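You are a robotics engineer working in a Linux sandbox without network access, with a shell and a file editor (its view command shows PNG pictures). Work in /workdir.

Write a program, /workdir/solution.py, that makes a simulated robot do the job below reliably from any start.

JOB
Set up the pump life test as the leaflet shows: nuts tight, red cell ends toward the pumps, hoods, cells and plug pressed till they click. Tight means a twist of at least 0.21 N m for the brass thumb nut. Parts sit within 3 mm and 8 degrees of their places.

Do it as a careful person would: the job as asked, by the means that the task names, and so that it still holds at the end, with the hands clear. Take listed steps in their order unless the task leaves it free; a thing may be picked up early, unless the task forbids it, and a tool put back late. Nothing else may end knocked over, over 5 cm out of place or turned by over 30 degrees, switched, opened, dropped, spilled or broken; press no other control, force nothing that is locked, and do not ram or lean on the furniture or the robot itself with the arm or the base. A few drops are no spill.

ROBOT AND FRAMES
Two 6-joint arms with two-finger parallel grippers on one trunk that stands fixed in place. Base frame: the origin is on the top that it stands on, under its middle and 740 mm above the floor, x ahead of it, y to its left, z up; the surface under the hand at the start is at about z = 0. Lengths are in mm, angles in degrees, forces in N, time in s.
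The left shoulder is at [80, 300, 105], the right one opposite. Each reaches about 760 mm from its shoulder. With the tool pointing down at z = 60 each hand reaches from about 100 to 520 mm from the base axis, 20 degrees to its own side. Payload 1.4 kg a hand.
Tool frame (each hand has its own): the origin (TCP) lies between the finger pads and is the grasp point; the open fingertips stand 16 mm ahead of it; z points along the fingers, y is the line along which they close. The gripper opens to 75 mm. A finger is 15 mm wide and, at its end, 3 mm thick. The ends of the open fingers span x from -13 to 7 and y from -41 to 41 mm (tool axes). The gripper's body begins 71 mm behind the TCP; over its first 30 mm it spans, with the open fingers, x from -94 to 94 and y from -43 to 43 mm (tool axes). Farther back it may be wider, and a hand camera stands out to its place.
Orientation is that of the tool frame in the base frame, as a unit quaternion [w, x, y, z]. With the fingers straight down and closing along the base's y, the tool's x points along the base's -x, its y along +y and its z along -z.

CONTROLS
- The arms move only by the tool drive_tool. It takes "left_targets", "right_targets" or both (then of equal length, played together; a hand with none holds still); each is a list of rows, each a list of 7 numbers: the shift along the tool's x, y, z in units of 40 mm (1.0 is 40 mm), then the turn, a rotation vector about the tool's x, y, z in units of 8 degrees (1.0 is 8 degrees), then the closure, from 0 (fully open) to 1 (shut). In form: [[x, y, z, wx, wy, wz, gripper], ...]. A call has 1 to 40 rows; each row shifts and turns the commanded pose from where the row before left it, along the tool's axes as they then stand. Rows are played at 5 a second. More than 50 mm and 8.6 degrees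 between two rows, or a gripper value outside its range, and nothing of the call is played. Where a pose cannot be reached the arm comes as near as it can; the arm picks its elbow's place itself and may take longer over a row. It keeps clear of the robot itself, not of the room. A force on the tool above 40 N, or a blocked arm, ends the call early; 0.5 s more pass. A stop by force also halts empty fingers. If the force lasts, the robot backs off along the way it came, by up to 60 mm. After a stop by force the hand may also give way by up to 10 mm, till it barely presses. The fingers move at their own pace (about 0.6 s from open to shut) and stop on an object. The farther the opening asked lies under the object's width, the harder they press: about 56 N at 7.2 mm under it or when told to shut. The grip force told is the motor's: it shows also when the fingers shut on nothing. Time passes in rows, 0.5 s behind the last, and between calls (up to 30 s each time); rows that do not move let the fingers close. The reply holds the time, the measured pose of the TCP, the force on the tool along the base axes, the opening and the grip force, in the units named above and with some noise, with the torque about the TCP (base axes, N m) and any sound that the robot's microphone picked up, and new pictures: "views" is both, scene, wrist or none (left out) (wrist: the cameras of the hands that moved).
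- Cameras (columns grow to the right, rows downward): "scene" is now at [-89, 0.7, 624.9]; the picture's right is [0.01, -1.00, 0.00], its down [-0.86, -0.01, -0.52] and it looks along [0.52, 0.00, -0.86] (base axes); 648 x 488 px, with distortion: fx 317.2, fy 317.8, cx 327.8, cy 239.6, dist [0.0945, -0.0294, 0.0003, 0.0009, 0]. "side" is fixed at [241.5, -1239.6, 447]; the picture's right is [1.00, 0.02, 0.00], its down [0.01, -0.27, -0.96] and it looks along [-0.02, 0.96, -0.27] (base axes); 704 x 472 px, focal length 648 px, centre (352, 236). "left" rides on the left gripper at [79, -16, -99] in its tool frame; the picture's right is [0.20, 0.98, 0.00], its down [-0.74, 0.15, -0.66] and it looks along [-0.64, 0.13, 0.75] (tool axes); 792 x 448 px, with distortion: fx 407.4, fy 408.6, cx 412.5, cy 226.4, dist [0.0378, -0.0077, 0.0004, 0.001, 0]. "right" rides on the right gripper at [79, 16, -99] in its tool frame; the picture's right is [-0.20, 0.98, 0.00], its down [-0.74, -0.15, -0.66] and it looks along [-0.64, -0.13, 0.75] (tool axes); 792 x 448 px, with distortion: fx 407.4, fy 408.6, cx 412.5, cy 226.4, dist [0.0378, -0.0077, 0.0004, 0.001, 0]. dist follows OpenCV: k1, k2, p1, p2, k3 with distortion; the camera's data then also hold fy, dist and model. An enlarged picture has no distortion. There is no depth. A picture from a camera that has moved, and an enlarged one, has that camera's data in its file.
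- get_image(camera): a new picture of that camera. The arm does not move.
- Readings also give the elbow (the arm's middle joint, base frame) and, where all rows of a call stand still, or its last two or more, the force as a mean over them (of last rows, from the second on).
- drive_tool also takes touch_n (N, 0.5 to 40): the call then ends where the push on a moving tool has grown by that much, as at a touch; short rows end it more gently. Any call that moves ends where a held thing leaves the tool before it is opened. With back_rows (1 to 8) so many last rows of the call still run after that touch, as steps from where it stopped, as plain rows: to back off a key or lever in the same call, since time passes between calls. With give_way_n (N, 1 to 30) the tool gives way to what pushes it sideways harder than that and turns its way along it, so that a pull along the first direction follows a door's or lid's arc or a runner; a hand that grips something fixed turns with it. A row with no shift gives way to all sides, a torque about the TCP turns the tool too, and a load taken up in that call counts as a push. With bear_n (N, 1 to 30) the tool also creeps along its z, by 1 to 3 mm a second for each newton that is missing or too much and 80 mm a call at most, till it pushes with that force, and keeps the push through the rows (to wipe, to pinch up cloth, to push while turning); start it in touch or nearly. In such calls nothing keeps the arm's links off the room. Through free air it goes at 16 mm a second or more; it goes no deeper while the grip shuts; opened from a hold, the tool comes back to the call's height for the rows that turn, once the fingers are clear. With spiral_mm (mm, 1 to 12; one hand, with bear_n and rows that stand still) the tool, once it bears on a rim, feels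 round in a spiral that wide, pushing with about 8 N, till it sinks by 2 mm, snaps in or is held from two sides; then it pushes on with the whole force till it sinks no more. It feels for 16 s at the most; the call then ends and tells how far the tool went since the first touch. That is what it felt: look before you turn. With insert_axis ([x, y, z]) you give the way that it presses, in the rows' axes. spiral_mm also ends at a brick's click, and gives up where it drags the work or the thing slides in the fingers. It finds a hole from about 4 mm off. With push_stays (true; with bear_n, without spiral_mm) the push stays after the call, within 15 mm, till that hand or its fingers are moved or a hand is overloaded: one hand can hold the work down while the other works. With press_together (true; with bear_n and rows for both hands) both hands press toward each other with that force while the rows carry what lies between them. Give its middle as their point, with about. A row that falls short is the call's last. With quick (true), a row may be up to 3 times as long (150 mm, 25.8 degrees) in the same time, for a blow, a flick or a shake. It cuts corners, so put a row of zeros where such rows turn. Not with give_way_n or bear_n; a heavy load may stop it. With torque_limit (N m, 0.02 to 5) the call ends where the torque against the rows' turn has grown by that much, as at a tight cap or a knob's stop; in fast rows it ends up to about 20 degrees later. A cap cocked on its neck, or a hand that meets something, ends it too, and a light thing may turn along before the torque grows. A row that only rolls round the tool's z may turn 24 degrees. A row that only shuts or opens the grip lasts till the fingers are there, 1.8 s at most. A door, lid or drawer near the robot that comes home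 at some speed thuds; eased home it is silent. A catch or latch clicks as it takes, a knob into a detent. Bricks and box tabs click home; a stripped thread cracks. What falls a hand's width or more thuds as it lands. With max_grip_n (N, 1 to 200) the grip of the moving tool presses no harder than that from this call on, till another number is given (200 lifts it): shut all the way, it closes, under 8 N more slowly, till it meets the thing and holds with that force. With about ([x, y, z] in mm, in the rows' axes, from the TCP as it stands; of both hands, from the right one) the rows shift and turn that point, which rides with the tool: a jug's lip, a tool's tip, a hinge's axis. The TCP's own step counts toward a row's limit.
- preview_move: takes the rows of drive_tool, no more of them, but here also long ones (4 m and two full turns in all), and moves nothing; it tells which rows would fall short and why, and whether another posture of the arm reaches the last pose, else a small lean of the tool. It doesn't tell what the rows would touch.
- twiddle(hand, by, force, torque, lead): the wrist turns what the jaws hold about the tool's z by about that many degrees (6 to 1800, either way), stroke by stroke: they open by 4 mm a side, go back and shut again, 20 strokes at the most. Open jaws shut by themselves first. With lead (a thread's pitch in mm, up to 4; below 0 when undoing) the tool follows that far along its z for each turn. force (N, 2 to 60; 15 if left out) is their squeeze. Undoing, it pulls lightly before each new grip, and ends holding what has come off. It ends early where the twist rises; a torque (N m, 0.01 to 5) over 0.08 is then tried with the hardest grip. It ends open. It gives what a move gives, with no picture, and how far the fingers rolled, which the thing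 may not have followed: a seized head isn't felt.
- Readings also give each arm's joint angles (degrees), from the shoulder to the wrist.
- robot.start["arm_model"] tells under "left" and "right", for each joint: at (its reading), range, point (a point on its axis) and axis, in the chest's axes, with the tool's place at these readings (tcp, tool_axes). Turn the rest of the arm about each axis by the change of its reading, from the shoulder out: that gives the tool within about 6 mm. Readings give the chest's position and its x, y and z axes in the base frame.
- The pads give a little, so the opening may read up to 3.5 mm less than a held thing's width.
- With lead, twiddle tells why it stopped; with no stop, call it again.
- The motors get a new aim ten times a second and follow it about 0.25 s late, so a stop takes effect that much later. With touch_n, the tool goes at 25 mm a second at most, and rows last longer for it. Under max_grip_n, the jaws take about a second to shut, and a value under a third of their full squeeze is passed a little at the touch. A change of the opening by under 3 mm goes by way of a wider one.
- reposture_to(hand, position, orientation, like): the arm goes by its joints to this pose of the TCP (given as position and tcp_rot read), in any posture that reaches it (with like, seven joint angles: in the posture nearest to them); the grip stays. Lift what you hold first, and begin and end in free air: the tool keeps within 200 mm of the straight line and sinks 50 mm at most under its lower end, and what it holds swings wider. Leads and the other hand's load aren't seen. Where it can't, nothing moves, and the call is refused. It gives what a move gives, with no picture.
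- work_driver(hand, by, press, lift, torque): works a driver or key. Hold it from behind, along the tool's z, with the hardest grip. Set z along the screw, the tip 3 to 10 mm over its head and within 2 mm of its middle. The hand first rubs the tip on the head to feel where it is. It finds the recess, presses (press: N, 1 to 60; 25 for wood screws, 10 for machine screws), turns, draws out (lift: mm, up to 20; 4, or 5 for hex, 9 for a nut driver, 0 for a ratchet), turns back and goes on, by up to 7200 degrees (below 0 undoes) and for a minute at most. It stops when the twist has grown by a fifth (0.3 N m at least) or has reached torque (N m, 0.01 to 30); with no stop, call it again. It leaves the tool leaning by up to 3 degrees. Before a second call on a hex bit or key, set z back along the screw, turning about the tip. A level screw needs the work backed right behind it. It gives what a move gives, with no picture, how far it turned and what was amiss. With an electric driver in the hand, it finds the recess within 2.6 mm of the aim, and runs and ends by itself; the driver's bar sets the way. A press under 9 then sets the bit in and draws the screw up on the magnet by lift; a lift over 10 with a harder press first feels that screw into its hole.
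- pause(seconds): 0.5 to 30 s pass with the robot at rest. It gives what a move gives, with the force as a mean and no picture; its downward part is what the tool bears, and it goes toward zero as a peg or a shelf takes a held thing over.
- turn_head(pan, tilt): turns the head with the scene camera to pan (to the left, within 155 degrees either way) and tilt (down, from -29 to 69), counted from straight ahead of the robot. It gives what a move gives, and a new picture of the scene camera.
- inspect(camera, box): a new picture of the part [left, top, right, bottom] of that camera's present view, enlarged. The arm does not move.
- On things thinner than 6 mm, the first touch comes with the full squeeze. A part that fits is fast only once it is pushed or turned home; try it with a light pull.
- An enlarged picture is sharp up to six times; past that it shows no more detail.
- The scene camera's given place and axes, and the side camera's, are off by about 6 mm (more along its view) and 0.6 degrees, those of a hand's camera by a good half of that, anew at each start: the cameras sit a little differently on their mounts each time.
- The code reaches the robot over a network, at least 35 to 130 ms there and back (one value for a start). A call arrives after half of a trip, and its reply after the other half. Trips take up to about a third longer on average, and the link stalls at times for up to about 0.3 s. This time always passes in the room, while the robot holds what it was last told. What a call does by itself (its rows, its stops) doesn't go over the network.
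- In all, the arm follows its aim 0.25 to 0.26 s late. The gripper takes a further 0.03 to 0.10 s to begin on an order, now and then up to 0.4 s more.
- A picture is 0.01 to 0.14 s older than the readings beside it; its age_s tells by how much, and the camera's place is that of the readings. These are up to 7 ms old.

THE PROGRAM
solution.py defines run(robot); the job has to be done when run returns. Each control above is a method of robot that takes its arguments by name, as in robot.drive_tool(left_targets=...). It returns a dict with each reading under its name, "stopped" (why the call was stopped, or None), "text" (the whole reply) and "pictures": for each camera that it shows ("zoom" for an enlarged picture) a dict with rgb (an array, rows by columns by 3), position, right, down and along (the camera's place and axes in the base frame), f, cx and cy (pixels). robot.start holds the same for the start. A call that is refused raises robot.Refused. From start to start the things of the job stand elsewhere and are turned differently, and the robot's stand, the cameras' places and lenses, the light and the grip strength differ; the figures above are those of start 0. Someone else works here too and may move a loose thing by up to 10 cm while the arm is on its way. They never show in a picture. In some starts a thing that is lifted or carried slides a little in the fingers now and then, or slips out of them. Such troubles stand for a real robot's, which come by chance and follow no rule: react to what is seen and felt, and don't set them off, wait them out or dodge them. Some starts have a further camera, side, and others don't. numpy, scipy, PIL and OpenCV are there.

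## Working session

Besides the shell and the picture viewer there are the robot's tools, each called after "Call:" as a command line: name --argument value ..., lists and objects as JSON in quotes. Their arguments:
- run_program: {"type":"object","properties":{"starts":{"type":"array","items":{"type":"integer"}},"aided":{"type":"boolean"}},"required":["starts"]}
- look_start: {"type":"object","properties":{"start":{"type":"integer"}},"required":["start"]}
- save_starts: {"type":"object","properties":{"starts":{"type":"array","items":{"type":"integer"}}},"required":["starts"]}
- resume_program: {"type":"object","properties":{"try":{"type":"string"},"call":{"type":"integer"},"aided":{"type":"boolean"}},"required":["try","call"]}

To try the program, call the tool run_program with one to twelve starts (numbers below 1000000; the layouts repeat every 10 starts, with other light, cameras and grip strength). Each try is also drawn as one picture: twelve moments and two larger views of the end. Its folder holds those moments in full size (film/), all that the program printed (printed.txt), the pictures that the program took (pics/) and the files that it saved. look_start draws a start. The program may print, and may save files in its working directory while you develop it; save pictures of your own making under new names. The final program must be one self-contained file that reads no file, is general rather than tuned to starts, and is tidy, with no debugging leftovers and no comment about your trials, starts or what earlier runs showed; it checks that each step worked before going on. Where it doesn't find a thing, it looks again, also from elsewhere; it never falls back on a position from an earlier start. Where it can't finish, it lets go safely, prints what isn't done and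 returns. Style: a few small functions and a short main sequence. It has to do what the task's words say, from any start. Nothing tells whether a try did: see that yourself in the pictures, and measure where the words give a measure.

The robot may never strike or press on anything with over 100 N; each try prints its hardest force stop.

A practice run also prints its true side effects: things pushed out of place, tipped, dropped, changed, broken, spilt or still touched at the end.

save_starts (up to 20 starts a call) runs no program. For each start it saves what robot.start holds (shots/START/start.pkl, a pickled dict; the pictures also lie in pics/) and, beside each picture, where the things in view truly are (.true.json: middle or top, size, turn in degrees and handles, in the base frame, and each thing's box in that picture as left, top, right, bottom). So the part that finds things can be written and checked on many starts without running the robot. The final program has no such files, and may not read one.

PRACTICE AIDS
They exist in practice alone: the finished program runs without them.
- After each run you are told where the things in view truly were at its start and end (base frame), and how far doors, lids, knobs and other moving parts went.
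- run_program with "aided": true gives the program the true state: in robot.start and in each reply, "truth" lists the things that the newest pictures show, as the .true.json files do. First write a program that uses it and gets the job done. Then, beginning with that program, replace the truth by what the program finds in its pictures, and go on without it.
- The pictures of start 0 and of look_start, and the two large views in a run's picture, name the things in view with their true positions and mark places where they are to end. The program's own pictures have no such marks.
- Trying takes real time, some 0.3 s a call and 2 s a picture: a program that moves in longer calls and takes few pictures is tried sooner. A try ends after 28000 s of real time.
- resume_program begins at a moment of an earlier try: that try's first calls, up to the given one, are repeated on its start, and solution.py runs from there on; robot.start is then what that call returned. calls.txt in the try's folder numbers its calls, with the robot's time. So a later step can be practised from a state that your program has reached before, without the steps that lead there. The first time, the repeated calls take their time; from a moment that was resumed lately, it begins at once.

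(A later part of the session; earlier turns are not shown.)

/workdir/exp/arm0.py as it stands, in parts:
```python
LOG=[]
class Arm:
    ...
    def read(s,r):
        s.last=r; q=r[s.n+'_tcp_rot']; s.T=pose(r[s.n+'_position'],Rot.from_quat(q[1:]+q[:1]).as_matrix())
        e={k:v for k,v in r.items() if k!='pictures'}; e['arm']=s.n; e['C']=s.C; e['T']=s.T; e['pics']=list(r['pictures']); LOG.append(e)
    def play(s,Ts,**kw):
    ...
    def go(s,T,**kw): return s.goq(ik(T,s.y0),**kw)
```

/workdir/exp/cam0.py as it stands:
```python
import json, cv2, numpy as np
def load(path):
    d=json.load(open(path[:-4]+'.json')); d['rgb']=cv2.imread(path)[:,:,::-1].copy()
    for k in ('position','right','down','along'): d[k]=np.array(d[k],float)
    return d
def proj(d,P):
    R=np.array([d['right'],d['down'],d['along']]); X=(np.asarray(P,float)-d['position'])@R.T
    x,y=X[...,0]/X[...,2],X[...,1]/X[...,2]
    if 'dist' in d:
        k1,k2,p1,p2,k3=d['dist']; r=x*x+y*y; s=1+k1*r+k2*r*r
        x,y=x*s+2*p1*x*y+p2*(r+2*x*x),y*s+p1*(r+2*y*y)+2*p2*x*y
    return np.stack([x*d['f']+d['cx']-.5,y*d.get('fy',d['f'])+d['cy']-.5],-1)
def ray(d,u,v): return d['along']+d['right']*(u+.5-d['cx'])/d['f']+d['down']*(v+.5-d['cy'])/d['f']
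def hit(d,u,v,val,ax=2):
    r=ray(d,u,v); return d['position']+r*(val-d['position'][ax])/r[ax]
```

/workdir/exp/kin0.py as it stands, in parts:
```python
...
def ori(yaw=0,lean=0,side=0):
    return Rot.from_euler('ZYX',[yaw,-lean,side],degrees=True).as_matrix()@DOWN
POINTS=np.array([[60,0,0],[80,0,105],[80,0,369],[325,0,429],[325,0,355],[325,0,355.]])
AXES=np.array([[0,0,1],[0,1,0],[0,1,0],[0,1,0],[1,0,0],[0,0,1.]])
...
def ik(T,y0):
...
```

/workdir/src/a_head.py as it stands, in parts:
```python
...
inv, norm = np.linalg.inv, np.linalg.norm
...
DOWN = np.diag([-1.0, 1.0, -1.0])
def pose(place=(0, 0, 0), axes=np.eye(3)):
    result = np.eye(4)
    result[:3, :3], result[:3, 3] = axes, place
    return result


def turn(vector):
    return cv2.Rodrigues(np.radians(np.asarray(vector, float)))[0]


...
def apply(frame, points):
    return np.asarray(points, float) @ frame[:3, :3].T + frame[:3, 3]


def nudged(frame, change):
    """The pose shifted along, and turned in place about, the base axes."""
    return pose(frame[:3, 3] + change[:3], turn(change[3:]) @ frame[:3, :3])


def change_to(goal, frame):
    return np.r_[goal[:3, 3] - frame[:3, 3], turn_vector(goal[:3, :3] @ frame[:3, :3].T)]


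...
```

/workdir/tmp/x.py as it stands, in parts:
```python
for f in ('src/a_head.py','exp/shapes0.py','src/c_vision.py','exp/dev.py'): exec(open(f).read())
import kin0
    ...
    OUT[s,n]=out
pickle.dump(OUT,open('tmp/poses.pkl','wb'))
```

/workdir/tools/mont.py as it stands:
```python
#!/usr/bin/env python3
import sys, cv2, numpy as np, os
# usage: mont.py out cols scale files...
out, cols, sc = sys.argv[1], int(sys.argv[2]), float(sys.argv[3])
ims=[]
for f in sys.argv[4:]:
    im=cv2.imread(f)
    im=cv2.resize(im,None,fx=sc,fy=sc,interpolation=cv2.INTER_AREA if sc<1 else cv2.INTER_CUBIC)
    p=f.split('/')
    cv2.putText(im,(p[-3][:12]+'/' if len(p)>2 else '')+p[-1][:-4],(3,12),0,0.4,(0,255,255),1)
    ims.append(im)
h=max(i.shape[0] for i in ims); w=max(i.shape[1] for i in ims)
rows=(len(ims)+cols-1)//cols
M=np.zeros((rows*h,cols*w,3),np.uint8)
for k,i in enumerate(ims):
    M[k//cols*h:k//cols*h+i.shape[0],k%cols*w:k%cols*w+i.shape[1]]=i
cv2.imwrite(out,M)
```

```bash
cd /workdir; cat > tmp/k.py <<'E'
for f in ('src/a_head.py','exp/shapes0.py','src/c_vision.py','exp/dev.py'): exec(open(f).read())
import kin0
OUT=pickle.load(open('tmp/poses.pkl','rb')); F=pose([310,-5,0])
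def mount(s): return pose([78.9,16.4*s,-100.15],Rotation.from_matrix([[-.2028*s,-.7388,-.6426],[.9792,-.153*s,-.1332*s],[0,-.6563,.7545]]).as_matrix())
COM=[(1,1.4,[80,0,237]),(2,1.0,[200,0,420]),(3,.45,[360,0,380]),(4,.4,[325,0,355]),(5,.7,[320,0,280])]
def chain(q,y0):
    T=pose([0,y0,0]); Ts=[]
    for p,a,v in zip(kin0.POINTS,kin0.AXES,q):
        R=turn(a*v); T=T@pose(p-R@p,R); Ts.append(T)
    return Ts
def fk(q,y0): return chain(q,y0)[-1]@pose([281,0,188.7],DOWN)
def grav(q):
    Ts=chain(q,0); t=np.zeros(6)
    for l,m,c in COM:
        for j in range(l+1): t[j]+=np.cross(apply(Ts[l],c)-apply(Ts[j],kin0.POINTS[j]),[0,0,-9.81*m/1000])@(Ts[j][:3,:3]@kin0.AXES[j])
    return t
def fitit(out,n,terms,show=False):
    y0=300 if n=='left' else -300; M=mount(1 if n=='right' else -1)
    Q=np.array([kin0.ik(o['stated']@inv(M),y0) for o in out]); QC=np.array([kin0.ik(o['C'],y0) for o in out]); TG=np.array([grav(q) for q in Q])
    D=np.sign(np.diff(np.r_[QC[:1],QC],axis=0)); D[0]=np.sign(QC[0]-Q[0])
    regs={'off':np.ones_like(Q),'scale':(Q-Q.mean(0))/60,'grav':TG/[1,5,5,1,1,1],'dir':D,'sg':np.tanh(TG/.05),'sin':np.sin(np.radians(Q)),'cos':np.cos(np.radians(Q)),'sin2':np.sin(np.radians(2*Q)),'cos2':np.cos(np.radians(2*Q))}
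    def res(x,raw=False):
        dq=sum(regs[t]*x[12+6*i:18+6*i] for i,t in enumerate(terms))
        B=nudged(np.eye(4),x[:6]); Mm=nudged(M,x[6:12]); R=[]
        for o,q in zip(out,Q+dq):
            Tc=B@fk(q,y0)@Mm
            e=change_to(Tc@pose([0,0,150]),o['Tc']@pose([0,0,150])); R.append(e)
        R=np.array(R)
        if raw: return R, np.array([kin0.ik(inv(B)@o['Tc']@inv(Mm),y0) for o in out])-Q-dq
        return np.r_[(R/[.4,.4,.4,.12,.12,.12]).ravel(),x/np.r_[3,3,3,.1,.1,.1,3,3,3,.4,.4,.4,[3]*6,[1]*(6*len(terms)-6)]]
    x=least_squares(res,np.zeros(12+6*len(terms)),loss='soft_l1').x
    R,dq=res(x,True)
    print(n,terms,'rms',R.std(0),'dq',dq.std(0))
    if show: print(x.reshape(-1,6))
    return Q,dq,TG,D
if __name__=='__main__':
  for (s,n),out in OUT.items():
    print(s)
    for terms in (['off'],['off','grav'],['off','dir'],['off','scale']): fitit(out,n,terms)
    fitit(out,n,['off','grav','dir','scale','sg'],True)
E
time python3 tmp/k.py
```

```text
0
right ['off'] rms [0.63 0.66 0.38 0.08 0.07 0.14] dq [0.17 0.09 0.15 0.15 0.08 0.09]
right ['off', 'grav'] rms [0.7  0.55 0.37 0.06 0.07 0.14] dq [0.17 0.07 0.13 0.13 0.08 0.11]
right ['off', 'dir'] rms [0.24 0.21 0.33 0.06 0.07 0.06] dq [0.05 0.08 0.15 0.15 0.06 0.07]
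right ['off', 'scale'] rms [0.7  0.55 0.36 0.06 0.07 0.14] dq [0.17 0.07 0.15 0.15 0.08 0.08]
right ['off', 'grav', 'dir', 'scale', 'sg'] rms [0.2  0.18 0.33 0.04 0.04 0.05] dq [0.05 0.05 0.13 0.12 0.05 0.06]
[[-4.44 -1.09 -1.55 -0.09 -1.02 -0.02]
 [-0.47 -0.58  0.01 -0.1  -0.05  0.04]
 [-0.09  0.18  0.36 -1.55  0.2  -0.97]
 [ 0.    0.29 -0.1   0.52  0.02  0.  ]
 [-0.16 -0.04 -0.02 -0.   -0.05 -0.06]
 [ 0.04 -0.19 -0.11  0.07 -0.02  0.05]
 [-0.    0.02  0.04 -0.15  0.11  0.02]]
0
left ['off'] rms [0.7  0.54 0.38 0.07 0.11 0.14] dq [0.16 0.08 0.15 0.15 0.11 0.12]
left ['off', 'grav'] rms [0.63 0.46 0.37 0.05 0.09 0.14] dq [0.15 0.06 0.14 0.14 0.09 0.14]
left ['off', 'dir'] rms [0.27 0.23 0.32 0.07 0.07 0.06] dq [0.07 0.09 0.15 0.15 0.07 0.11]
left ['off', 'scale'] rms [0.64 0.47 0.37 0.06 0.08 0.13] dq [0.15 0.07 0.15 0.15 0.07 0.1 ]
left ['off', 'grav', 'dir', 'scale', 'sg'] rms [0.2  0.15 0.3  0.05 0.06 0.06] dq [0.06 0.07 0.14 0.14 0.06 0.1 ]
[[-0.63 -2.11 -1.29  0.09 -0.64  0.  ]
 [-3.62 -1.64  3.87 -0.44  0.08  0.12]
 [-0.01  0.04 -0.19 -0.12  0.05 -5.48]
 [ 0.    0.34  0.28  0.48 -0.01 -0.  ]
 [-0.17 -0.04  0.    0.02 -0.08 -0.02]
 [ 0.09 -0.17  0.03 -0.02  0.08  0.05]
 [-0.    0.   -0.02 -0.01  0.09 -0.03]]
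8
right ['off'] rms [0.64 0.68 0.5  0.08 0.08 0.15] dq [0.17 0.1  0.21 0.21 0.07 0.09]
right ['off', 'grav'] rms [0.72 0.57 0.51 0.06 0.07 0.15] dq [0.17 0.08 0.2  0.19 0.07 0.11]
right ['off', 'dir'] rms [0.2  0.22 0.45 0.07 0.08 0.05] dq [0.05 0.11 0.22 0.21 0.07 0.08]
right ['off', 'scale'] rms [0.7  0.58 0.5  0.07 0.08 0.15] dq [0.17 0.09 0.21 0.21 0.07 0.09]
right ['off', 'grav', 'dir', 'scale', 'sg'] rms [0.19 0.15 0.47 0.04 0.06 0.04] dq [0.05 0.07 0.19 0.18 0.06 0.08]
[[-3.32 -0.47 -1.65 -0.08 -0.83 -0.01]
 [ 8.46  1.25 -3.83 -0.15 -0.13 -0.04]
 [-0.13 -0.03  0.52 -1.35  0.17  0.29]
 [ 0.    0.25 -0.18  0.64  0.05  0.01]
 [-0.17 -0.03 -0.01  0.02 -0.05 -0.04]
 [ 0.14 -0.1  -0.06  0.08 -0.08  0.07]
 [-0.   -0.    0.06 -0.14  0.07  0.1 ]]
8
left ['off'] rms [1.24 0.71 0.9  0.1  0.11 0.15] dq [0.16 0.18 0.2  0.33 0.17 0.08]
left ['off', 'grav'] rms [1.19 0.71 0.87 0.1  0.09 0.15] dq [0.14 0.14 0.21 0.35 0.16 0.1 ]
left ['off', 'dir'] rms [1.15 0.51 0.92 0.1  0.07 0.11] dq [0.1  0.21 0.19 0.31 0.16 0.12]
left ['off', 'scale'] rms [1.16 0.72 0.95 0.09 0.08 0.17] dq [0.14 0.16 0.21 0.33 0.15 0.09]
left ['off', 'grav', 'dir', 'scale', 'sg'] rms [1.05 0.48 0.89 0.1  0.06 0.08] dq [0.08 0.16 0.2  0.31 0.15 0.1 ]
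[[-14.06   0.67  -2.46   0.07  -1.23   0.02]
 [  5.75  -0.23   1.    -0.22  -0.12   0.02]
 [  0.19   0.37  -0.97  -2.99  -0.74  -1.98]
 [  0.     0.45   0.59   0.08  -0.06   0.01]
 [ -0.16  -0.01   0.     0.01  -0.07  -0.03]
 [  0.2   -0.3    0.21  -0.03  -0.25   0.05]
 [  0.     0.04  -0.1   -0.24   0.07   0.2 ]]
16
right ['off'] rms [0.59 0.67 0.56 0.1  0.1  0.15] dq [0.17 0.11 0.22 0.24 0.09 0.09]
right ['off', 'grav'] rms [0.68 0.56 0.56 0.07 0.09 0.15] dq [0.17 0.1  0.21 0.22 0.08 0.11]
right ['off', 'dir'] rms [0.29 0.39 0.54 0.08 0.09 0.08] dq [0.1  0.11 0.23 0.24 0.07 0.07]
right ['off', 'scale'] rms [0.68 0.57 0.55 0.08 0.09 0.15] dq [0.17 0.11 0.22 0.23 0.08 0.08]
right ['off', 'grav', 'dir', 'scale', 'sg'] rms [0.31 0.38 0.54 0.06 0.07 0.07] dq [0.1  0.09 0.21 0.21 0.06 0.08]
[[-10.09   0.03  -1.99  -0.09  -0.49  -0.02]
 [ -0.34   0.07  -3.61  -0.21   0.03  -0.04]
 [ -0.3   -0.37   0.21  -2.39   1.11   2.15]
 [  0.     0.21  -0.18   0.68   0.15   0.01]
 [ -0.15  -0.03  -0.01   0.01  -0.04  -0.04]
 [  0.11  -0.02  -0.07   0.07  -0.27   0.07]
 [ -0.    -0.04   0.02  -0.21   0.08   0.19]]
16
left ['off'] rms [1.27 0.73 1.19 0.07 0.1  0.15] dq [0.17 0.16 0.26 0.39 0.13 0.12]
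left ['off', 'grav'] rms [1.24 0.75 1.15 0.09 0.08 0.15] dq [0.15 0.15 0.26 0.4  0.12 0.12]
left ['off', 'dir'] rms [1.23 0.5  1.17 0.07 0.07 0.12] dq [0.1  0.19 0.24 0.36 0.12 0.14]
left ['off', 'scale'] rms [1.2  0.7  1.2  0.08 0.07 0.17] dq [0.15 0.16 0.26 0.37 0.12 0.12]
left ['off', 'grav', 'dir', 'scale', 'sg'] rms [1.09 0.46 1.13 0.08 0.06 0.09] dq [0.09 0.15 0.25 0.35 0.13 0.11]
[[ 4.18 -0.7  -1.54  0.17 -0.44 -0.02]
 [ 1.14 -0.72  3.55  0.14 -0.08  0.02]
 [-0.11 -0.27 -0.22  0.65  1.38  0.05]
 [ 0.    0.48  0.36  0.58 -0.16  0.01]
 [-0.16 -0.02  0.02  0.02 -0.08 -0.05]
 [ 0.33 -0.36  0.23  0.38 -0.06  0.09]
 [ 0.   -0.03 -0.02  0.08  0.06  0.18]]
real	0m54.281s
user	1m0.610s
sys	0m0.332s
```

```bash
cd /workdir; cat > tmp/k2.py <<'E'
exec(open('tmp/k.py').read().split('def fitit')[0])
def fit2(out,n,sig,show=False):
    y0=300 if n=='left' else -300; M=mount(1 if n=='right' else -1)
    Q=np.array([kin0.ik(o['stated']@inv(M),y0) for o in out]); QC=np.array([kin0.ik(o['C'],y0) for o in out]); TG=np.array([grav(q) for q in Q])
    D=np.sign(np.diff(np.r_[QC[:1],QC],axis=0)); D[0]=np.sign(QC[0]-Q[0])
    def res(x,raw=False):
        dq=x[12:18]+x[18:24]*TG/[1,5,5,1,1,1]+x[24:30]*D
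        B=nudged(pose([60,y0,0]),x[:6])@pose([-60,-y0,0]); Mm=nudged(M,x[6:12]); R=[]
        for o,q in zip(out,Q+dq):
            Ts=chain(q,y0); T=Ts[-1]@pose([281,0,188.7],DOWN)
            T[:3,3]+=Ts[1][:3,2]*x[30]+Ts[2][:3,0]*x[31]+Ts[3][:3,2]*x[32]+Ts[3][:3,0]*x[33]+Ts[0][:3,1]*x[34]+Ts[0][:3,0]*x[35]
            R.append(change_to(B@T@Mm@pose([0,0,150]),o['Tc']@pose([0,0,150])))
        R=np.array(R)
        if raw: return R
        r=(R/[.25,.25,.4,.06,.06,.06]).ravel()
        return np.r_[r/(1+r*r/4)**.25,x/sig]
    s=least_squares(res,np.zeros(36)); x=s.x
    R=res(x,True)
    print(n,'cost %.0f'%s.cost,'mad',1.48*np.median(abs(R),0),'max',abs(R).max(0)[:3], out[abs(R[:,0]).argmax()]['f'])
    if show: print(x.reshape(-1,12))
for (s,n),out in OUT.items():
    print(s)
    fit2(out,n,np.r_[3,3,3,.01,.01,.01,4,4,4,.4,.4,.4,[3]*6,[1]*6,[.2]*6,[.01]*6])
    fit2(out,n,np.r_[3,3,3,1,1,.01,4,4,4,.4,.4,.4,[3]*6,[1]*6,[.2]*6,[.01]*6])
    fit2(out,n,np.r_[3,3,3,1,1,.01,4,4,4,.4,.4,.4,[3]*6,[1]*6,[.2]*6,[2]*6],True)
E
time python3 tmp/k2.py
```

```text
0
right cost 169 mad [0.37 0.42 1.42 0.1  0.11 0.11] max [0.75 0.87 2.  ] runs/004_start0/pics/068_right.png
right cost 42 mad [0.22 0.14 0.28 0.03 0.03 0.03] max [0.51 0.51 0.94] runs/004_start0/pics/064_right.png
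right cost 40 mad [0.21 0.15 0.2  0.03 0.03 0.03] max [0.45 0.54 0.95] runs/004_start0/pics/064_right.png
[[-3.78 -1.02 -0.03 -0.13 -1.09 -0.   -0.58 -0.59 -1.12 -0.09 -0.05  0.03]
 [-0.07  0.36  0.45 -1.65  0.28 -1.03  0.    0.2  -0.24  0.48  0.9  -0.13]
 [-0.16 -0.04 -0.03 -0.   -0.06 -0.04 -0.31  0.78 -0.91 -0.06 -0.09 -1.45]]
0
left cost 100 mad [0.3  0.17 0.46 0.07 0.06 0.08] max [0.72 0.73 1.08] runs/004_start0/pics/118_left.png
left cost 48 mad [0.28 0.18 0.3  0.06 0.04 0.05] max [0.53 0.4  1.01] runs/004_start0/pics/102_left.png
left cost 47 mad [0.25 0.15 0.28 0.05 0.04 0.05] max [0.5  0.3  1.06] runs/004_start0/pics/102_left.png
[[ 0.27 -1.7  -0.58  0.09 -0.79 -0.   -3.63 -1.59  3.71 -0.42  0.1   0.14]
 [-0.    0.25 -0.36 -0.03 -0.04 -5.44  0.    0.21  0.35  0.49  0.9  -0.32]
 [-0.16 -0.04 -0.01  0.01 -0.07 -0.02  0.53  0.61 -0.66 -0.18 -0.37 -0.43]]
8
right cost 134 mad [0.2  0.21 1.19 0.1  0.08 0.06] max [0.7  0.91 1.65] runs/004_start8/pics/082_right.png
right cost 52 mad [0.2  0.08 0.22 0.05 0.04 0.04] max [0.55 0.35 1.43] runs/004_start8/pics/082_right.png
right cost 51 mad [0.2  0.11 0.24 0.05 0.04 0.04] max [0.48 0.35 1.42] runs/004_start8/pics/082_right.png
[[-2.91 -0.73 -0.56 -0.09 -0.88 -0.    8.35  1.37 -4.88 -0.14 -0.12 -0.01]
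 [-0.11  0.06  0.37 -1.39  0.22  0.28 -0.    0.2  -0.09  0.57  0.83 -0.24]
 [-0.16 -0.03 -0.01  0.02 -0.06 -0.03 -0.01  0.4  -1.22  0.19  0.08 -0.88]]
8
left cost 211 mad [0.33 0.32 0.95 0.1  0.08 0.11] max [4.71 1.52 5.27] runs/004_start8/pics/097_left.png
left cost 109 mad [0.23 0.26 0.27 0.05 0.04 0.04] max [5.73 2.43 4.2 ] runs/004_start8/pics/097_left.png
left cost 107 mad [0.25 0.3  0.29 0.05 0.04 0.03] max [5.02 2.39 4.03] runs/004_start8/pics/097_left.png
[[-12.77  -0.22  -0.8    0.05  -1.39   0.     5.6   -0.26  -0.91  -0.25  -0.09   0.02]
 [  0.07   0.87  -1.56  -3.4   -0.81  -1.83   0.     0.17   1.13   0.07   1.38  -0.03]
 [ -0.15  -0.02   0.     0.    -0.06  -0.03   0.64   0.32  -1.65  -0.73   0.84  -1.41]]
16
right cost 125 mad [0.24 0.2  0.86 0.07 0.09 0.06] max [1.34 1.3  1.9 ] runs/004_start16/pics/054_right.png
right cost 83 mad [0.21 0.21 0.34 0.04 0.03 0.04] max [1.1  1.52 2.03] runs/004_start16/pics/054_right.png
right cost 81 mad [0.23 0.2  0.31 0.04 0.04 0.03] max [1.   1.53 1.97] runs/004_start16/pics/054_right.png
[[-9.81 -0.51 -1.62 -0.21 -0.51 -0.   -0.43  0.06 -4.91 -0.22  0.04 -0.04]
 [-0.29 -0.63  0.3  -2.47  1.2   2.1   0.    0.24 -0.24  0.61  1.11 -0.13]
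 [-0.16 -0.03 -0.01  0.01 -0.05 -0.03 -0.26  0.58 -1.05  0.83  0.02 -0.77]]
16
left cost 135 mad [0.24 0.15 0.7  0.06 0.05 0.1 ] max [5.31 2.01 5.95] runs/004_start16/pics/097_left.png
left cost 109 mad [0.15 0.14 0.33 0.05 0.06 0.07] max [5.85 2.7  5.2 ] runs/004_start16/pics/097_left.png
left cost 105 mad [0.2  0.16 0.33 0.05 0.05 0.06] max [5.47 2.05 5.25] runs/004_start16/pics/097_left.png
[[ 3.97  0.25 -0.71  0.24 -0.52 -0.    1.11 -0.7   3.22  0.15 -0.09  0.01]
 [-0.19 -0.18 -0.37  1.    1.31  0.12  0.    0.21  0.42  0.54  0.68 -0.31]
 [-0.15 -0.02  0.02  0.01 -0.07 -0.04  0.79  1.46 -1.53 -0.17  0.54  0.33]]
real	0m32.617s
user	0m32.517s
sys	0m0.088s
```

```bash
cd /workdir; cat exp/kin0.py exp/arm0.py > solution.py; cat >> solution.py <<'E'
import builtins
_f=open('log.txt','w')
def print(*a): builtins.print(*a,file=_f,flush=True)
def run(robot):
    rng=np.random.default_rng(1)
    a=Arm(robot,'right')
    a.go(pose([396,-295,145],ori(0,0)))
    a.go(pose([300,-330,120],ori(0,0)),hold=3)
    def zoom(c,P,half):
        d=robot.start['pictures'][c]; X=np.array([d['right'],d['down'],d['along']])@(np.array(P)-d['position']); u=X[0]/X[2]*d['f']+d['cx']; v=X[1]/X[2]*d['f']+d['cy']; h=half/X[2]*d['f']
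        robot.inspect(camera=c,box=[int(u-h*1.3),int(v-h),int(u+h*1.3),int(v+h)])
    zoom('side',[320,-330,230],150); zoom('side',[330,-330,150],55)
    a.go(pose([300,-330,120],ori(-90,0)),hold=3)
    zoom('side',[300,-330,230],150)
    a.g=0.8; a.go(a.C,hold=3)
    zoom('side',[300,-330,150],55)
    pat=np.array([1,1,-1,1,-1,1])
    res={}
    for name,amp,n,tail in (('d1.5x9',1.5,9,9),('d2.5x12',2.5,12,12),('d1.5x16',1.5,16,16),('d1.0x12',1,12,12),('desc1.2',1.2,14,7),('ff',0,5,1),('plain',0,5,1)):
        E=[]
        for k in range(9):
            T=pose([rng.uniform(200,330),rng.uniform(-200,0),rng.uniform(135,150)],ori(rng.uniform(0,50),22)); q=ik(T,a.y0)
            U=T.copy()
            if tail<n: U[2,3]+=12
            a.go(U); q0=ik(U,a.y0)
            if name in('ff','plain'): a.play([fk(q0+pat*(-1)**i*1.5*(8-i)/8,a.y0) for i in range(9)])
            ff=np.tanh((q-q0)/.15)*[.35,.45,.5,.45,.35,.3]*(name=='ff')
            a.play([fk(q0+(q-q0)*min(1,(i+1)/(n-tail+1))+ff+pat*(-1)**i*amp*min(1,(n-1-i)/max(tail-1,1)),a.y0) for i in range(n)])
            E.append(np.r_[a.T[:3,3]-T[:3,3],ik(a.T,a.y0)-q])
        print('RES',name,np.mean(E,0),np.std(E,0))
    pickle.dump(LOG,open('log.pkl','wb'))
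E
```

```text
(no output)
```

Call:
run_program --starts '[0]'

```text
start 0: the program crashed; ended at 50 s after 28 calls; force stops 0; side effects: none; picture: runs/005_start0/film.png
truly, at the start (base frame, mm): clamp bar middle [470.0, -3.0, 20.0], turned -89.0 degrees; contact socket middle [166.0, 268.0, 13.0], turned -88.0 degrees; green-banded pump middle [390.0, 275.0, 55.0], turned -90.0 degrees; contact socket middle [151.0, 137.0, 13.0], turned -119.0 degrees; green-banded pump middle [450.0, 275.0, 55.0], turned -20.0 degrees; contact socket middle [300.0, 299.0, 13.0], turned -96.0 degrees; green-banded pump middle [390.0, 215.0, 55.0], turned 50.0 degrees; contact socket middle [294.0, 186.0, 13.0], turned -80.0 degrees; green-banded pump middle [450.0, 215.0, 55.0], turned 120.0 degrees; blue battery cell middle [450.0, -198.0, 13.0], turned -90.0 degrees; mist hood middle [119.0, -139.0, 25.0], turned -59.0 degrees; blue battery cell middle [450.0, -244.0, 13.0], turned 90.0 degrees; mist hood middle [174.0, -175.0, 25.0], turned -73.0 degrees; blue battery cell middle [450.0, -290.0, 13.0], turned 90.0 degrees; mist hood middle [288.0, -196.0, 25.0], turned -112.0 degrees; blue battery cell middle [450.0, -336.0, 13.0], turned -90.0 degrees
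truly, at the end (base frame, mm): clamp bar middle [470.0, -3.0, 20.0], turned -89.0 degrees; contact socket middle [166.0, 268.0, 13.0], turned -88.0 degrees; green-banded pump middle [390.0, 275.0, 55.0], turned -90.0 degrees; contact socket middle [151.0, 137.0, 13.0], turned -119.0 degrees; green-banded pump middle [450.0, 275.0, 55.0], turned -20.0 degrees; contact socket middle [300.0, 299.0, 13.0], turned -96.0 degrees; green-banded pump middle [390.0, 215.0, 55.0], turned 50.0 degrees; contact socket middle [294.0, 186.0, 13.0], turned -80.0 degrees; green-banded pump middle [450.0, 215.0, 55.0], turned 120.0 degrees; blue battery cell middle [450.0, -198.0, 13.0], turned -90.0 degrees; mist hood middle [119.0, -139.0, 25.0], turned -59.0 degrees; blue battery cell middle [450.0, -244.0, 13.0], turned 90.0 degrees; mist hood middle [174.0, -175.0, 25.0], turned -73.0 degrees; blue battery cell middle [450.0, -290.0, 13.0], turned 90.0 degrees; mist hood middle [288.0, -196.0, 25.0], turned -112.0 degrees; blue battery cell middle [450.0, -336.0, 13.0], turned -90.0 degrees
Traceback (most recent call last):
  File "solution.py", line 84, in run
    a.play([fk(q0+(q-q0)*min(1,(i+1)/(n-tail+1))+ff+pat*(-1)**i*amp*min(1,(n-1-i)/max(tail-1,1)),a.y0) for i in range(n)])
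    ~~~~~~^^^^^^^^^^^^^^^^^^^^^^^^^^^^^^^^^^^^^^^^^^^^^^^^^^^^^^^^^^^^^^^^^^^^^^^^^^^^^^^^^^^^^^^^^^^^^^^^^^^^^^^^^^^^^^^^
  File "solution.py", line 45, in play
    r=s.r.drive_tool(**{s.n+'_targets':rows},**kw); s.read(r)
Refused: row 2 steps farther than a row can; nothing moved
```

```bash
cd /workdir; grep RES runs/005_start0/log.txt; tools/mont.py tmp/a.png 2 1 runs/005_start0/pics/*zoom.png; cat > tmp/x.py <<'E'
import sys; sys.path.insert(0,'exp')
from kin0 import *
for run in ('004_start0','004_start8','004_start16'):
  L=pickle.load(open(f'runs/{run}/log.pkl','rb'))
  for n,y0 in (('right',-300),('left',300)):
    E=[];Tq=[]
    for r in L:
        if r['arm']!=n or r['C'] is None: continue
        q=ik(r['T'],y0); T,o=fk(q,y0,True); F=np.array(r.get(n+'_mean force',r[n+'_ft_force'])); M=np.array(r[n+'_ft_torque'])
        Tq.append([a@(np.cross((T[:3,3]-p)/1000,F)+M) for p,a in o]); E.append(np.radians(q-ik(r['C'],y0)))
    E=np.array(E);Tq=np.array(Tq)
    print(run,n,'K',np.array([np.polyfit(E[:,j],Tq[:,j],1)[0] for j in range(6)]),'corr',np.array([np.corrcoef(E[:,j],Tq[:,j])[0,1] for j in range(6)]),'band',np.degrees(E.std(0)))
E
python3 tmp/x.py
```

```text
RES d1.5x9 [-0.55  0.22 -0.75  0.08  0.06  0.08 -0.01  0.03 -0.01] [0.26 0.4  0.55 0.05 0.13 0.13 0.05 0.08 0.06]
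004_start0 right K [ 29.57 -22.13  64.31 -37.07   0.17   2.3 ] corr [ 0.74 -0.63  0.85 -0.49  0.01  0.24] band [0.28 0.5  0.57 0.36 0.38 0.36]
004_start0 left K [ 16.75 -23.45  64.48 -52.38  -4.12   5.28] corr [ 0.62 -0.82  0.88 -0.72 -0.39  0.37] band [0.3  0.7  0.73 0.51 0.45 0.33]
004_start8 right K [ 24.84 -19.02  64.19 -29.44   0.05   2.59] corr [ 0.68 -0.52  0.8  -0.4   0.    0.25] band [0.29 0.49 0.55 0.39 0.37 0.33]
004_start8 left K [ 20.77 -26.2   56.87 -51.83  -3.3    6.91] corr [ 0.69 -0.85  0.78 -0.64 -0.29  0.56] band [0.31 0.7  0.77 0.46 0.45 0.4 ]
004_start16 right K [ 17.89 -24.24  63.35 -30.05   2.14   1.23] corr [ 0.52 -0.65  0.79 -0.38  0.12  0.13] band [0.29 0.47 0.56 0.37 0.31 0.36]
004_start16 left K [ 15.52 -27.7   69.41 -51.22  -3.02   5.68] corr [ 0.57 -0.87  0.91 -0.76 -0.39  0.58] band [0.29 0.69 0.74 0.56 0.49 0.44]
```

View /workdir/tmp/a.png

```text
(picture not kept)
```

```bash
cd /workdir; cat exp/kin0.py exp/arm0.py > solution.py; cat >> solution.py <<'E'
import builtins
_f=open('log.txt','w')
def print(*a): builtins.print(*a,file=_f,flush=True)
def run(robot):
    rng=np.random.default_rng(1)
    a=Arm(robot,'right')
    a.go(pose([396,-295,145],ori(0,0)))
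    pat=np.array([.8,1,-1,.8,-.7,.7])
    a.g=1
    for name,amp,n,tail in (('d1.5x9',1.5,9,9),('d2x14',2,14,14),('d1.2x16',1.2,16,16),('desc1.5',1.5,15,9),('ff',0,5,1),('plain',0,5,1)):
        E=[]
        for k in range(9):
            T=pose([rng.uniform(200,330),rng.uniform(-200,0),rng.uniform(135,150)],ori(rng.uniform(0,50),22)); q=ik(T,a.y0)
            U=T.copy()
            if tail<n: U[2,3]+=10
            a.go(U); q0=ik(U,a.y0)
            if name in('ff','plain'): a.play([fk(q0+pat*(-1)**i*1.5*(8-i)/8,a.y0) for i in range(9)])
            ff=np.tanh((q-q0)/.15)*[.35,.45,.5,.45,.35,.3]*(name=='ff')
            a.play([fk(q0+(q-q0)*min(1,(i+1)/(n-tail+1))+ff+pat*(-1)**i*amp*min(1,(n-1-i)/max(tail-1,1)),a.y0) for i in range(n)])
            E.append(np.r_[a.T[:3,3]-T[:3,3],ik(a.T,a.y0)-q])
        print('RES',name,np.mean(E,0),np.std(E,0))
    for xy,yaw,lean in (([200,-60],50,22),([195,20],20,0)):
        a.go(pose([*xy,135],ori(yaw,lean)))
        a.go(pose([*xy,80],ori(yaw,lean)))
        for z in (35,20,15,10,5,0,-5,5,15,40,135):
            r=a.go(pose([*xy,z],ori(yaw,lean)),hold=3)
            q=ik(a.T,a.y0); T,o=fk(q,a.y0,True); F=np.array(r['right_mean force']); M=np.array(r['right_ft_torque'])
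            print('RES z',z,a.T[:3,3]-a.C[:3,3],'F',F,M,'tau',np.array([ax@(np.cross((T[:3,3]-p)/1000,F)+M) for p,ax in o]),'e',q-ik(a.C,a.y0))
    pickle.dump(LOG,open('log.pkl','wb'))
E
```

```text
(no output)
```

Call:
run_program --starts '[0]'

```text
start 0: the program ran to its end; ended at 311 s after 153 calls; force stops 0; side effects: none; picture: runs/006_start0/film.png
truly, at the start (base frame, mm): clamp bar middle [470.0, -3.0, 20.0], turned -89.0 degrees; contact socket middle [166.0, 268.0, 13.0], turned -88.0 degrees; green-banded pump middle [390.0, 275.0, 55.0], turned -90.0 degrees; contact socket middle [151.0, 137.0, 13.0], turned -119.0 degrees; green-banded pump middle [450.0, 275.0, 55.0], turned -20.0 degrees; contact socket middle [300.0, 299.0, 13.0], turned -96.0 degrees; green-banded pump middle [390.0, 215.0, 55.0], turned 50.0 degrees; contact socket middle [294.0, 186.0, 13.0], turned -80.0 degrees; green-banded pump middle [450.0, 215.0, 55.0], turned 120.0 degrees; blue battery cell middle [450.0, -198.0, 13.0], turned -90.0 degrees; mist hood middle [119.0, -139.0, 25.0], turned -59.0 degrees; blue battery cell middle [450.0, -244.0, 13.0], turned 90.0 degrees; mist hood middle [174.0, -175.0, 25.0], turned -73.0 degrees; blue battery cell middle [450.0, -290.0, 13.0], turned 90.0 degrees; mist hood middle [288.0, -196.0, 25.0], turned -112.0 degrees; blue battery cell middle [450.0, -336.0, 13.0], turned -90.0 degrees
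truly, at the end (base frame, mm): clamp bar middle [470.0, -3.0, 20.0], turned -89.0 degrees; contact socket middle [166.0, 268.0, 13.0], turned -88.0 degrees; green-banded pump middle [390.0, 275.0, 55.0], turned -90.0 degrees; contact socket middle [151.0, 137.0, 13.0], turned -119.0 degrees; green-banded pump middle [450.0, 275.0, 55.0], turned -20.0 degrees; contact socket middle [300.0, 299.0, 13.0], turned -96.0 degrees; green-banded pump middle [390.0, 215.0, 55.0], turned 50.0 degrees; contact socket middle [294.0, 186.0, 13.0], turned -80.0 degrees; green-banded pump middle [450.0, 215.0, 55.0], turned 120.0 degrees; blue battery cell middle [450.0, -198.0, 13.0], turned -90.0 degrees; mist hood middle [119.0, -139.0, 25.0], turned -59.0 degrees; blue battery cell middle [450.0, -244.0, 13.0], turned 90.0 degrees; mist hood middle [174.0, -175.0, 25.0], turned -73.0 degrees; blue battery cell middle [450.0, -290.0, 13.0], turned 90.0 degrees; mist hood middle [288.0, -196.0, 25.0], turned -112.0 degrees; blue battery cell middle [450.0, -336.0, 13.0], turned -90.0 degrees
```

```bash
cd /workdir; grep RES runs/006_start0/log.txt
```

```text
RES d1.5x9 [-0.16  0.75 -0.91  0.1   0.2  -0.02 -0.07  0.04  0.05] [0.28 0.2  0.54 0.03 0.12 0.11 0.14 0.06 0.11]
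RES d2x14 [-0.2   0.37 -0.07  0.06  0.19 -0.21  0.19  0.04 -0.  ] [0.35 0.37 0.34 0.08 0.08 0.12 0.17 0.11 0.11]
RES d1.2x16 [ 0.04  0.55  0.41  0.01  0.2  -0.29  0.21  0.15  0.06] [0.45 0.44 0.46 0.07 0.11 0.1  0.12 0.09 0.08]
RES desc1.5 [ 0.08  0.79  1.15  0.03  0.21 -0.47  0.31  0.13  0.05] [0.33 0.31 0.57 0.07 0.04 0.11 0.07 0.11 0.11]
RES ff [-0.24  0.68  0.53  0.06  0.24 -0.39  0.3   0.11  0.06] [0.4  0.28 0.64 0.09 0.16 0.18 0.17 0.14 0.11]
RES plain [ 0.14  0.9   0.83  0.07  0.54 -0.76  0.61  0.06  0.02] [0.39 0.32 0.67 0.06 0.11 0.09 0.12 0.04 0.11]
RES z 35 [1.8 0.9 3.4] F [-0.08  0.12  1.55] [-0.06  0.   -0.03] tau [ 0.01 -0.35 -0.41 -0.04 -0.02 -0.02] e [-0.09 -0.14 -0.65  0.55 -0.31 -0.31]
RES z 20 [1.6 1.  4. ] F [-0.08 -0.1   1.18] [-0.05  0.    0.02] tau [ 0.03 -0.25 -0.24  0.02 -0.02  0.03] e [-0.09 -0.18 -0.8   0.83 -0.25 -0.33]
RES z 15 [1.4 1.1 2.9] F [-0.18 -0.36  1.16] [-0.04  0.   -0.02] tau [-0.03 -0.23 -0.14  0.07 -0.03 -0.  ] e [-0.08 -0.   -0.72  0.67 -0.17 -0.25]
RES z 10 [1.7 1.3 6.7] F [-1.29 -1.65  7.78] [-0.03  0.04 -0.04] tau [ 0.04 -1.79 -1.36  0.16  0.02 -0.04] e [-0.07 -0.46 -1.25  1.56 -0.23 -0.25]
RES z 5 [ 1.7  1.3 11.5] F [-1.75 -2.07 11.56] [-0.1   0.06 -0.04] tau [ 0.09 -2.65 -2.12  0.19  0.02 -0.03] e [-0.07 -1.05 -1.94  2.84 -0.23 -0.25]
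RES z 0 [ 2.   1.2 16.3] F [-2.76 -2.7  16.16] [-0.06  0.04 -0.04] tau [ 0.24 -3.8  -3.07  0.15  0.1  -0.05] e [-0.15 -1.81 -2.43  3.91 -0.17 -0.12]
RES z -5 [ 1.7  0.9 21.2] F [-3.36 -4.88 21.06] [-0.13  0.06 -0.02] tau [ 0.1  -4.8  -3.59  0.49 -0.03  0.02] e [-0.15 -2.69 -2.85  5.06 -0.14 -0.13]
RES z 5 [ 1.4  1.  11.5] F [-1.86 -2.92 11.42] [-0.04  0.01 -0.05] tau [-0.01 -2.62 -1.9   0.29 -0.05 -0.02] e [-0.03 -1.5  -1.42  2.35 -0.25 -0.22]
RES z 15 [1.4 1.1 1.8] F [-0.66 -1.15  2.09] [ 0.03 -0.01 -0.03] tau [-0.03 -0.46 -0.14  0.18 -0.01 -0.02] e [-0.08 -0.36  0.02 -0.29 -0.12 -0.09]
RES z 40 [-0.5 -2.1 -5.7] F [ 0.24 -0.36 -1.89] [ 0.03 -0.02  0.  ] tau [-0.11  0.46  0.56  0.1  -0.06  0.02] e [-0.01  0.77  0.54 -0.46 -0.23 -0.14]
RES z 135 [ 1.4 -1.9 -5.7] F [-0.08 -0.38 -1.64] [ 0.03 -0.02 -0.02] tau [-0.05  0.38  0.54  0.13 -0.02 -0.01] e [-0.33  0.68  0.55 -0.24 -0.12  0.27]
RES z 35 [3.1 0.5 5.2] F [0.15 0.42 0.94] [-0.03  0.01  0.02] tau [ 0.03 -0.31 -0.3  -0.05  0.03  0.  ] e [-0.28 -0.48 -0.62  0.48 -0.24  0.2 ]
RES z 20 [2.4 0.7 4.6] F [0.2  0.18 1.05] [-0.03  0.    0.01] tau [-0.03 -0.34 -0.27 -0.    0.    0.01] e [-0.17 -0.38 -0.63  0.54 -0.22  0.21]
RES z 15 [2.4 1.2 5.2] F [ 0.34 -0.27  1.17] [-0.04 -0.06  0.01] tau [-0.14 -0.37 -0.21  0.06 -0.11  0.03] e [-0.13 -0.49 -0.62  0.49 -0.24  0.16]
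RES z 10 [2.5 0.9 8.9] F [0.86 0.55 5.31] [-0.09 -0.02  0.  ] tau [-0.2  -1.75 -1.32  0.02  0.01 -0.01] e [-0.16 -0.82 -1.02  1.22 -0.24  0.2 ]
RES z 5 [ 2.5  1.  13.7] F [1.63 0.89 8.03] [-0.13  0.   -0.01] tau [-0.41 -2.65 -2.06 -0.01 -0.   -0.02] e [-0.16 -1.03 -1.84  2.41 -0.22  0.2 ]
RES z 0 [ 2.4  1.  18.6] F [ 1.76  1.37 10.24] [-0.1  -0.02 -0.01] tau [-0.39 -3.46 -2.72 -0.11  0.08 -0.04] e [-0.13 -1.74 -2.01  2.97 -0.26  0.17]
RES z -5 [ 1.9  1.2 23.3] F [ 1.63  0.87 12.95] [-0.14  0.03  0.03] tau [-0.37 -4.24 -3.06  0.16  0.17  0.02] e [-0.13 -2.02 -2.69  4.07 -0.08  0.17]
RES z 5 [ 2.   1.1 13.7] F [0.95 0.66 7.45] [-0.08 -0.01  0.01] tau [-0.2  -2.47 -1.82  0.04  0.08 -0.01] e [-0.18 -1.3  -1.44  2.01 -0.01  0.22]
RES z 15 [2.4 0.8 4. ] F [-0.31 -1.91  0.97] [ 0.03 -0.03  0.03] tau [-0.13 -0.2   0.35  0.43 -0.09  0.1 ] e [-0.23 -0.49 -0.32  0.17 -0.08  0.26]
RES z 40 [ 0.4 -3.6 -7. ] F [-0.38 -0.59 -1.83] [ 0.01  0.01 -0.02] tau [ 0.02  0.64  0.59  0.09 -0.03 -0.  ] e [-0.27  0.91  0.47 -0.14 -0.09  0.3 ]
RES z 135 [ 1.4 -1.9 -7.6] F [ 0.44 -0.38 -1.57] [-0.01 -0.01  0.03] tau [-0.16  0.51  0.37 -0.02 -0.15  0.05] e [-0.3   0.75  0.82 -0.42 -0.03  0.45]
```

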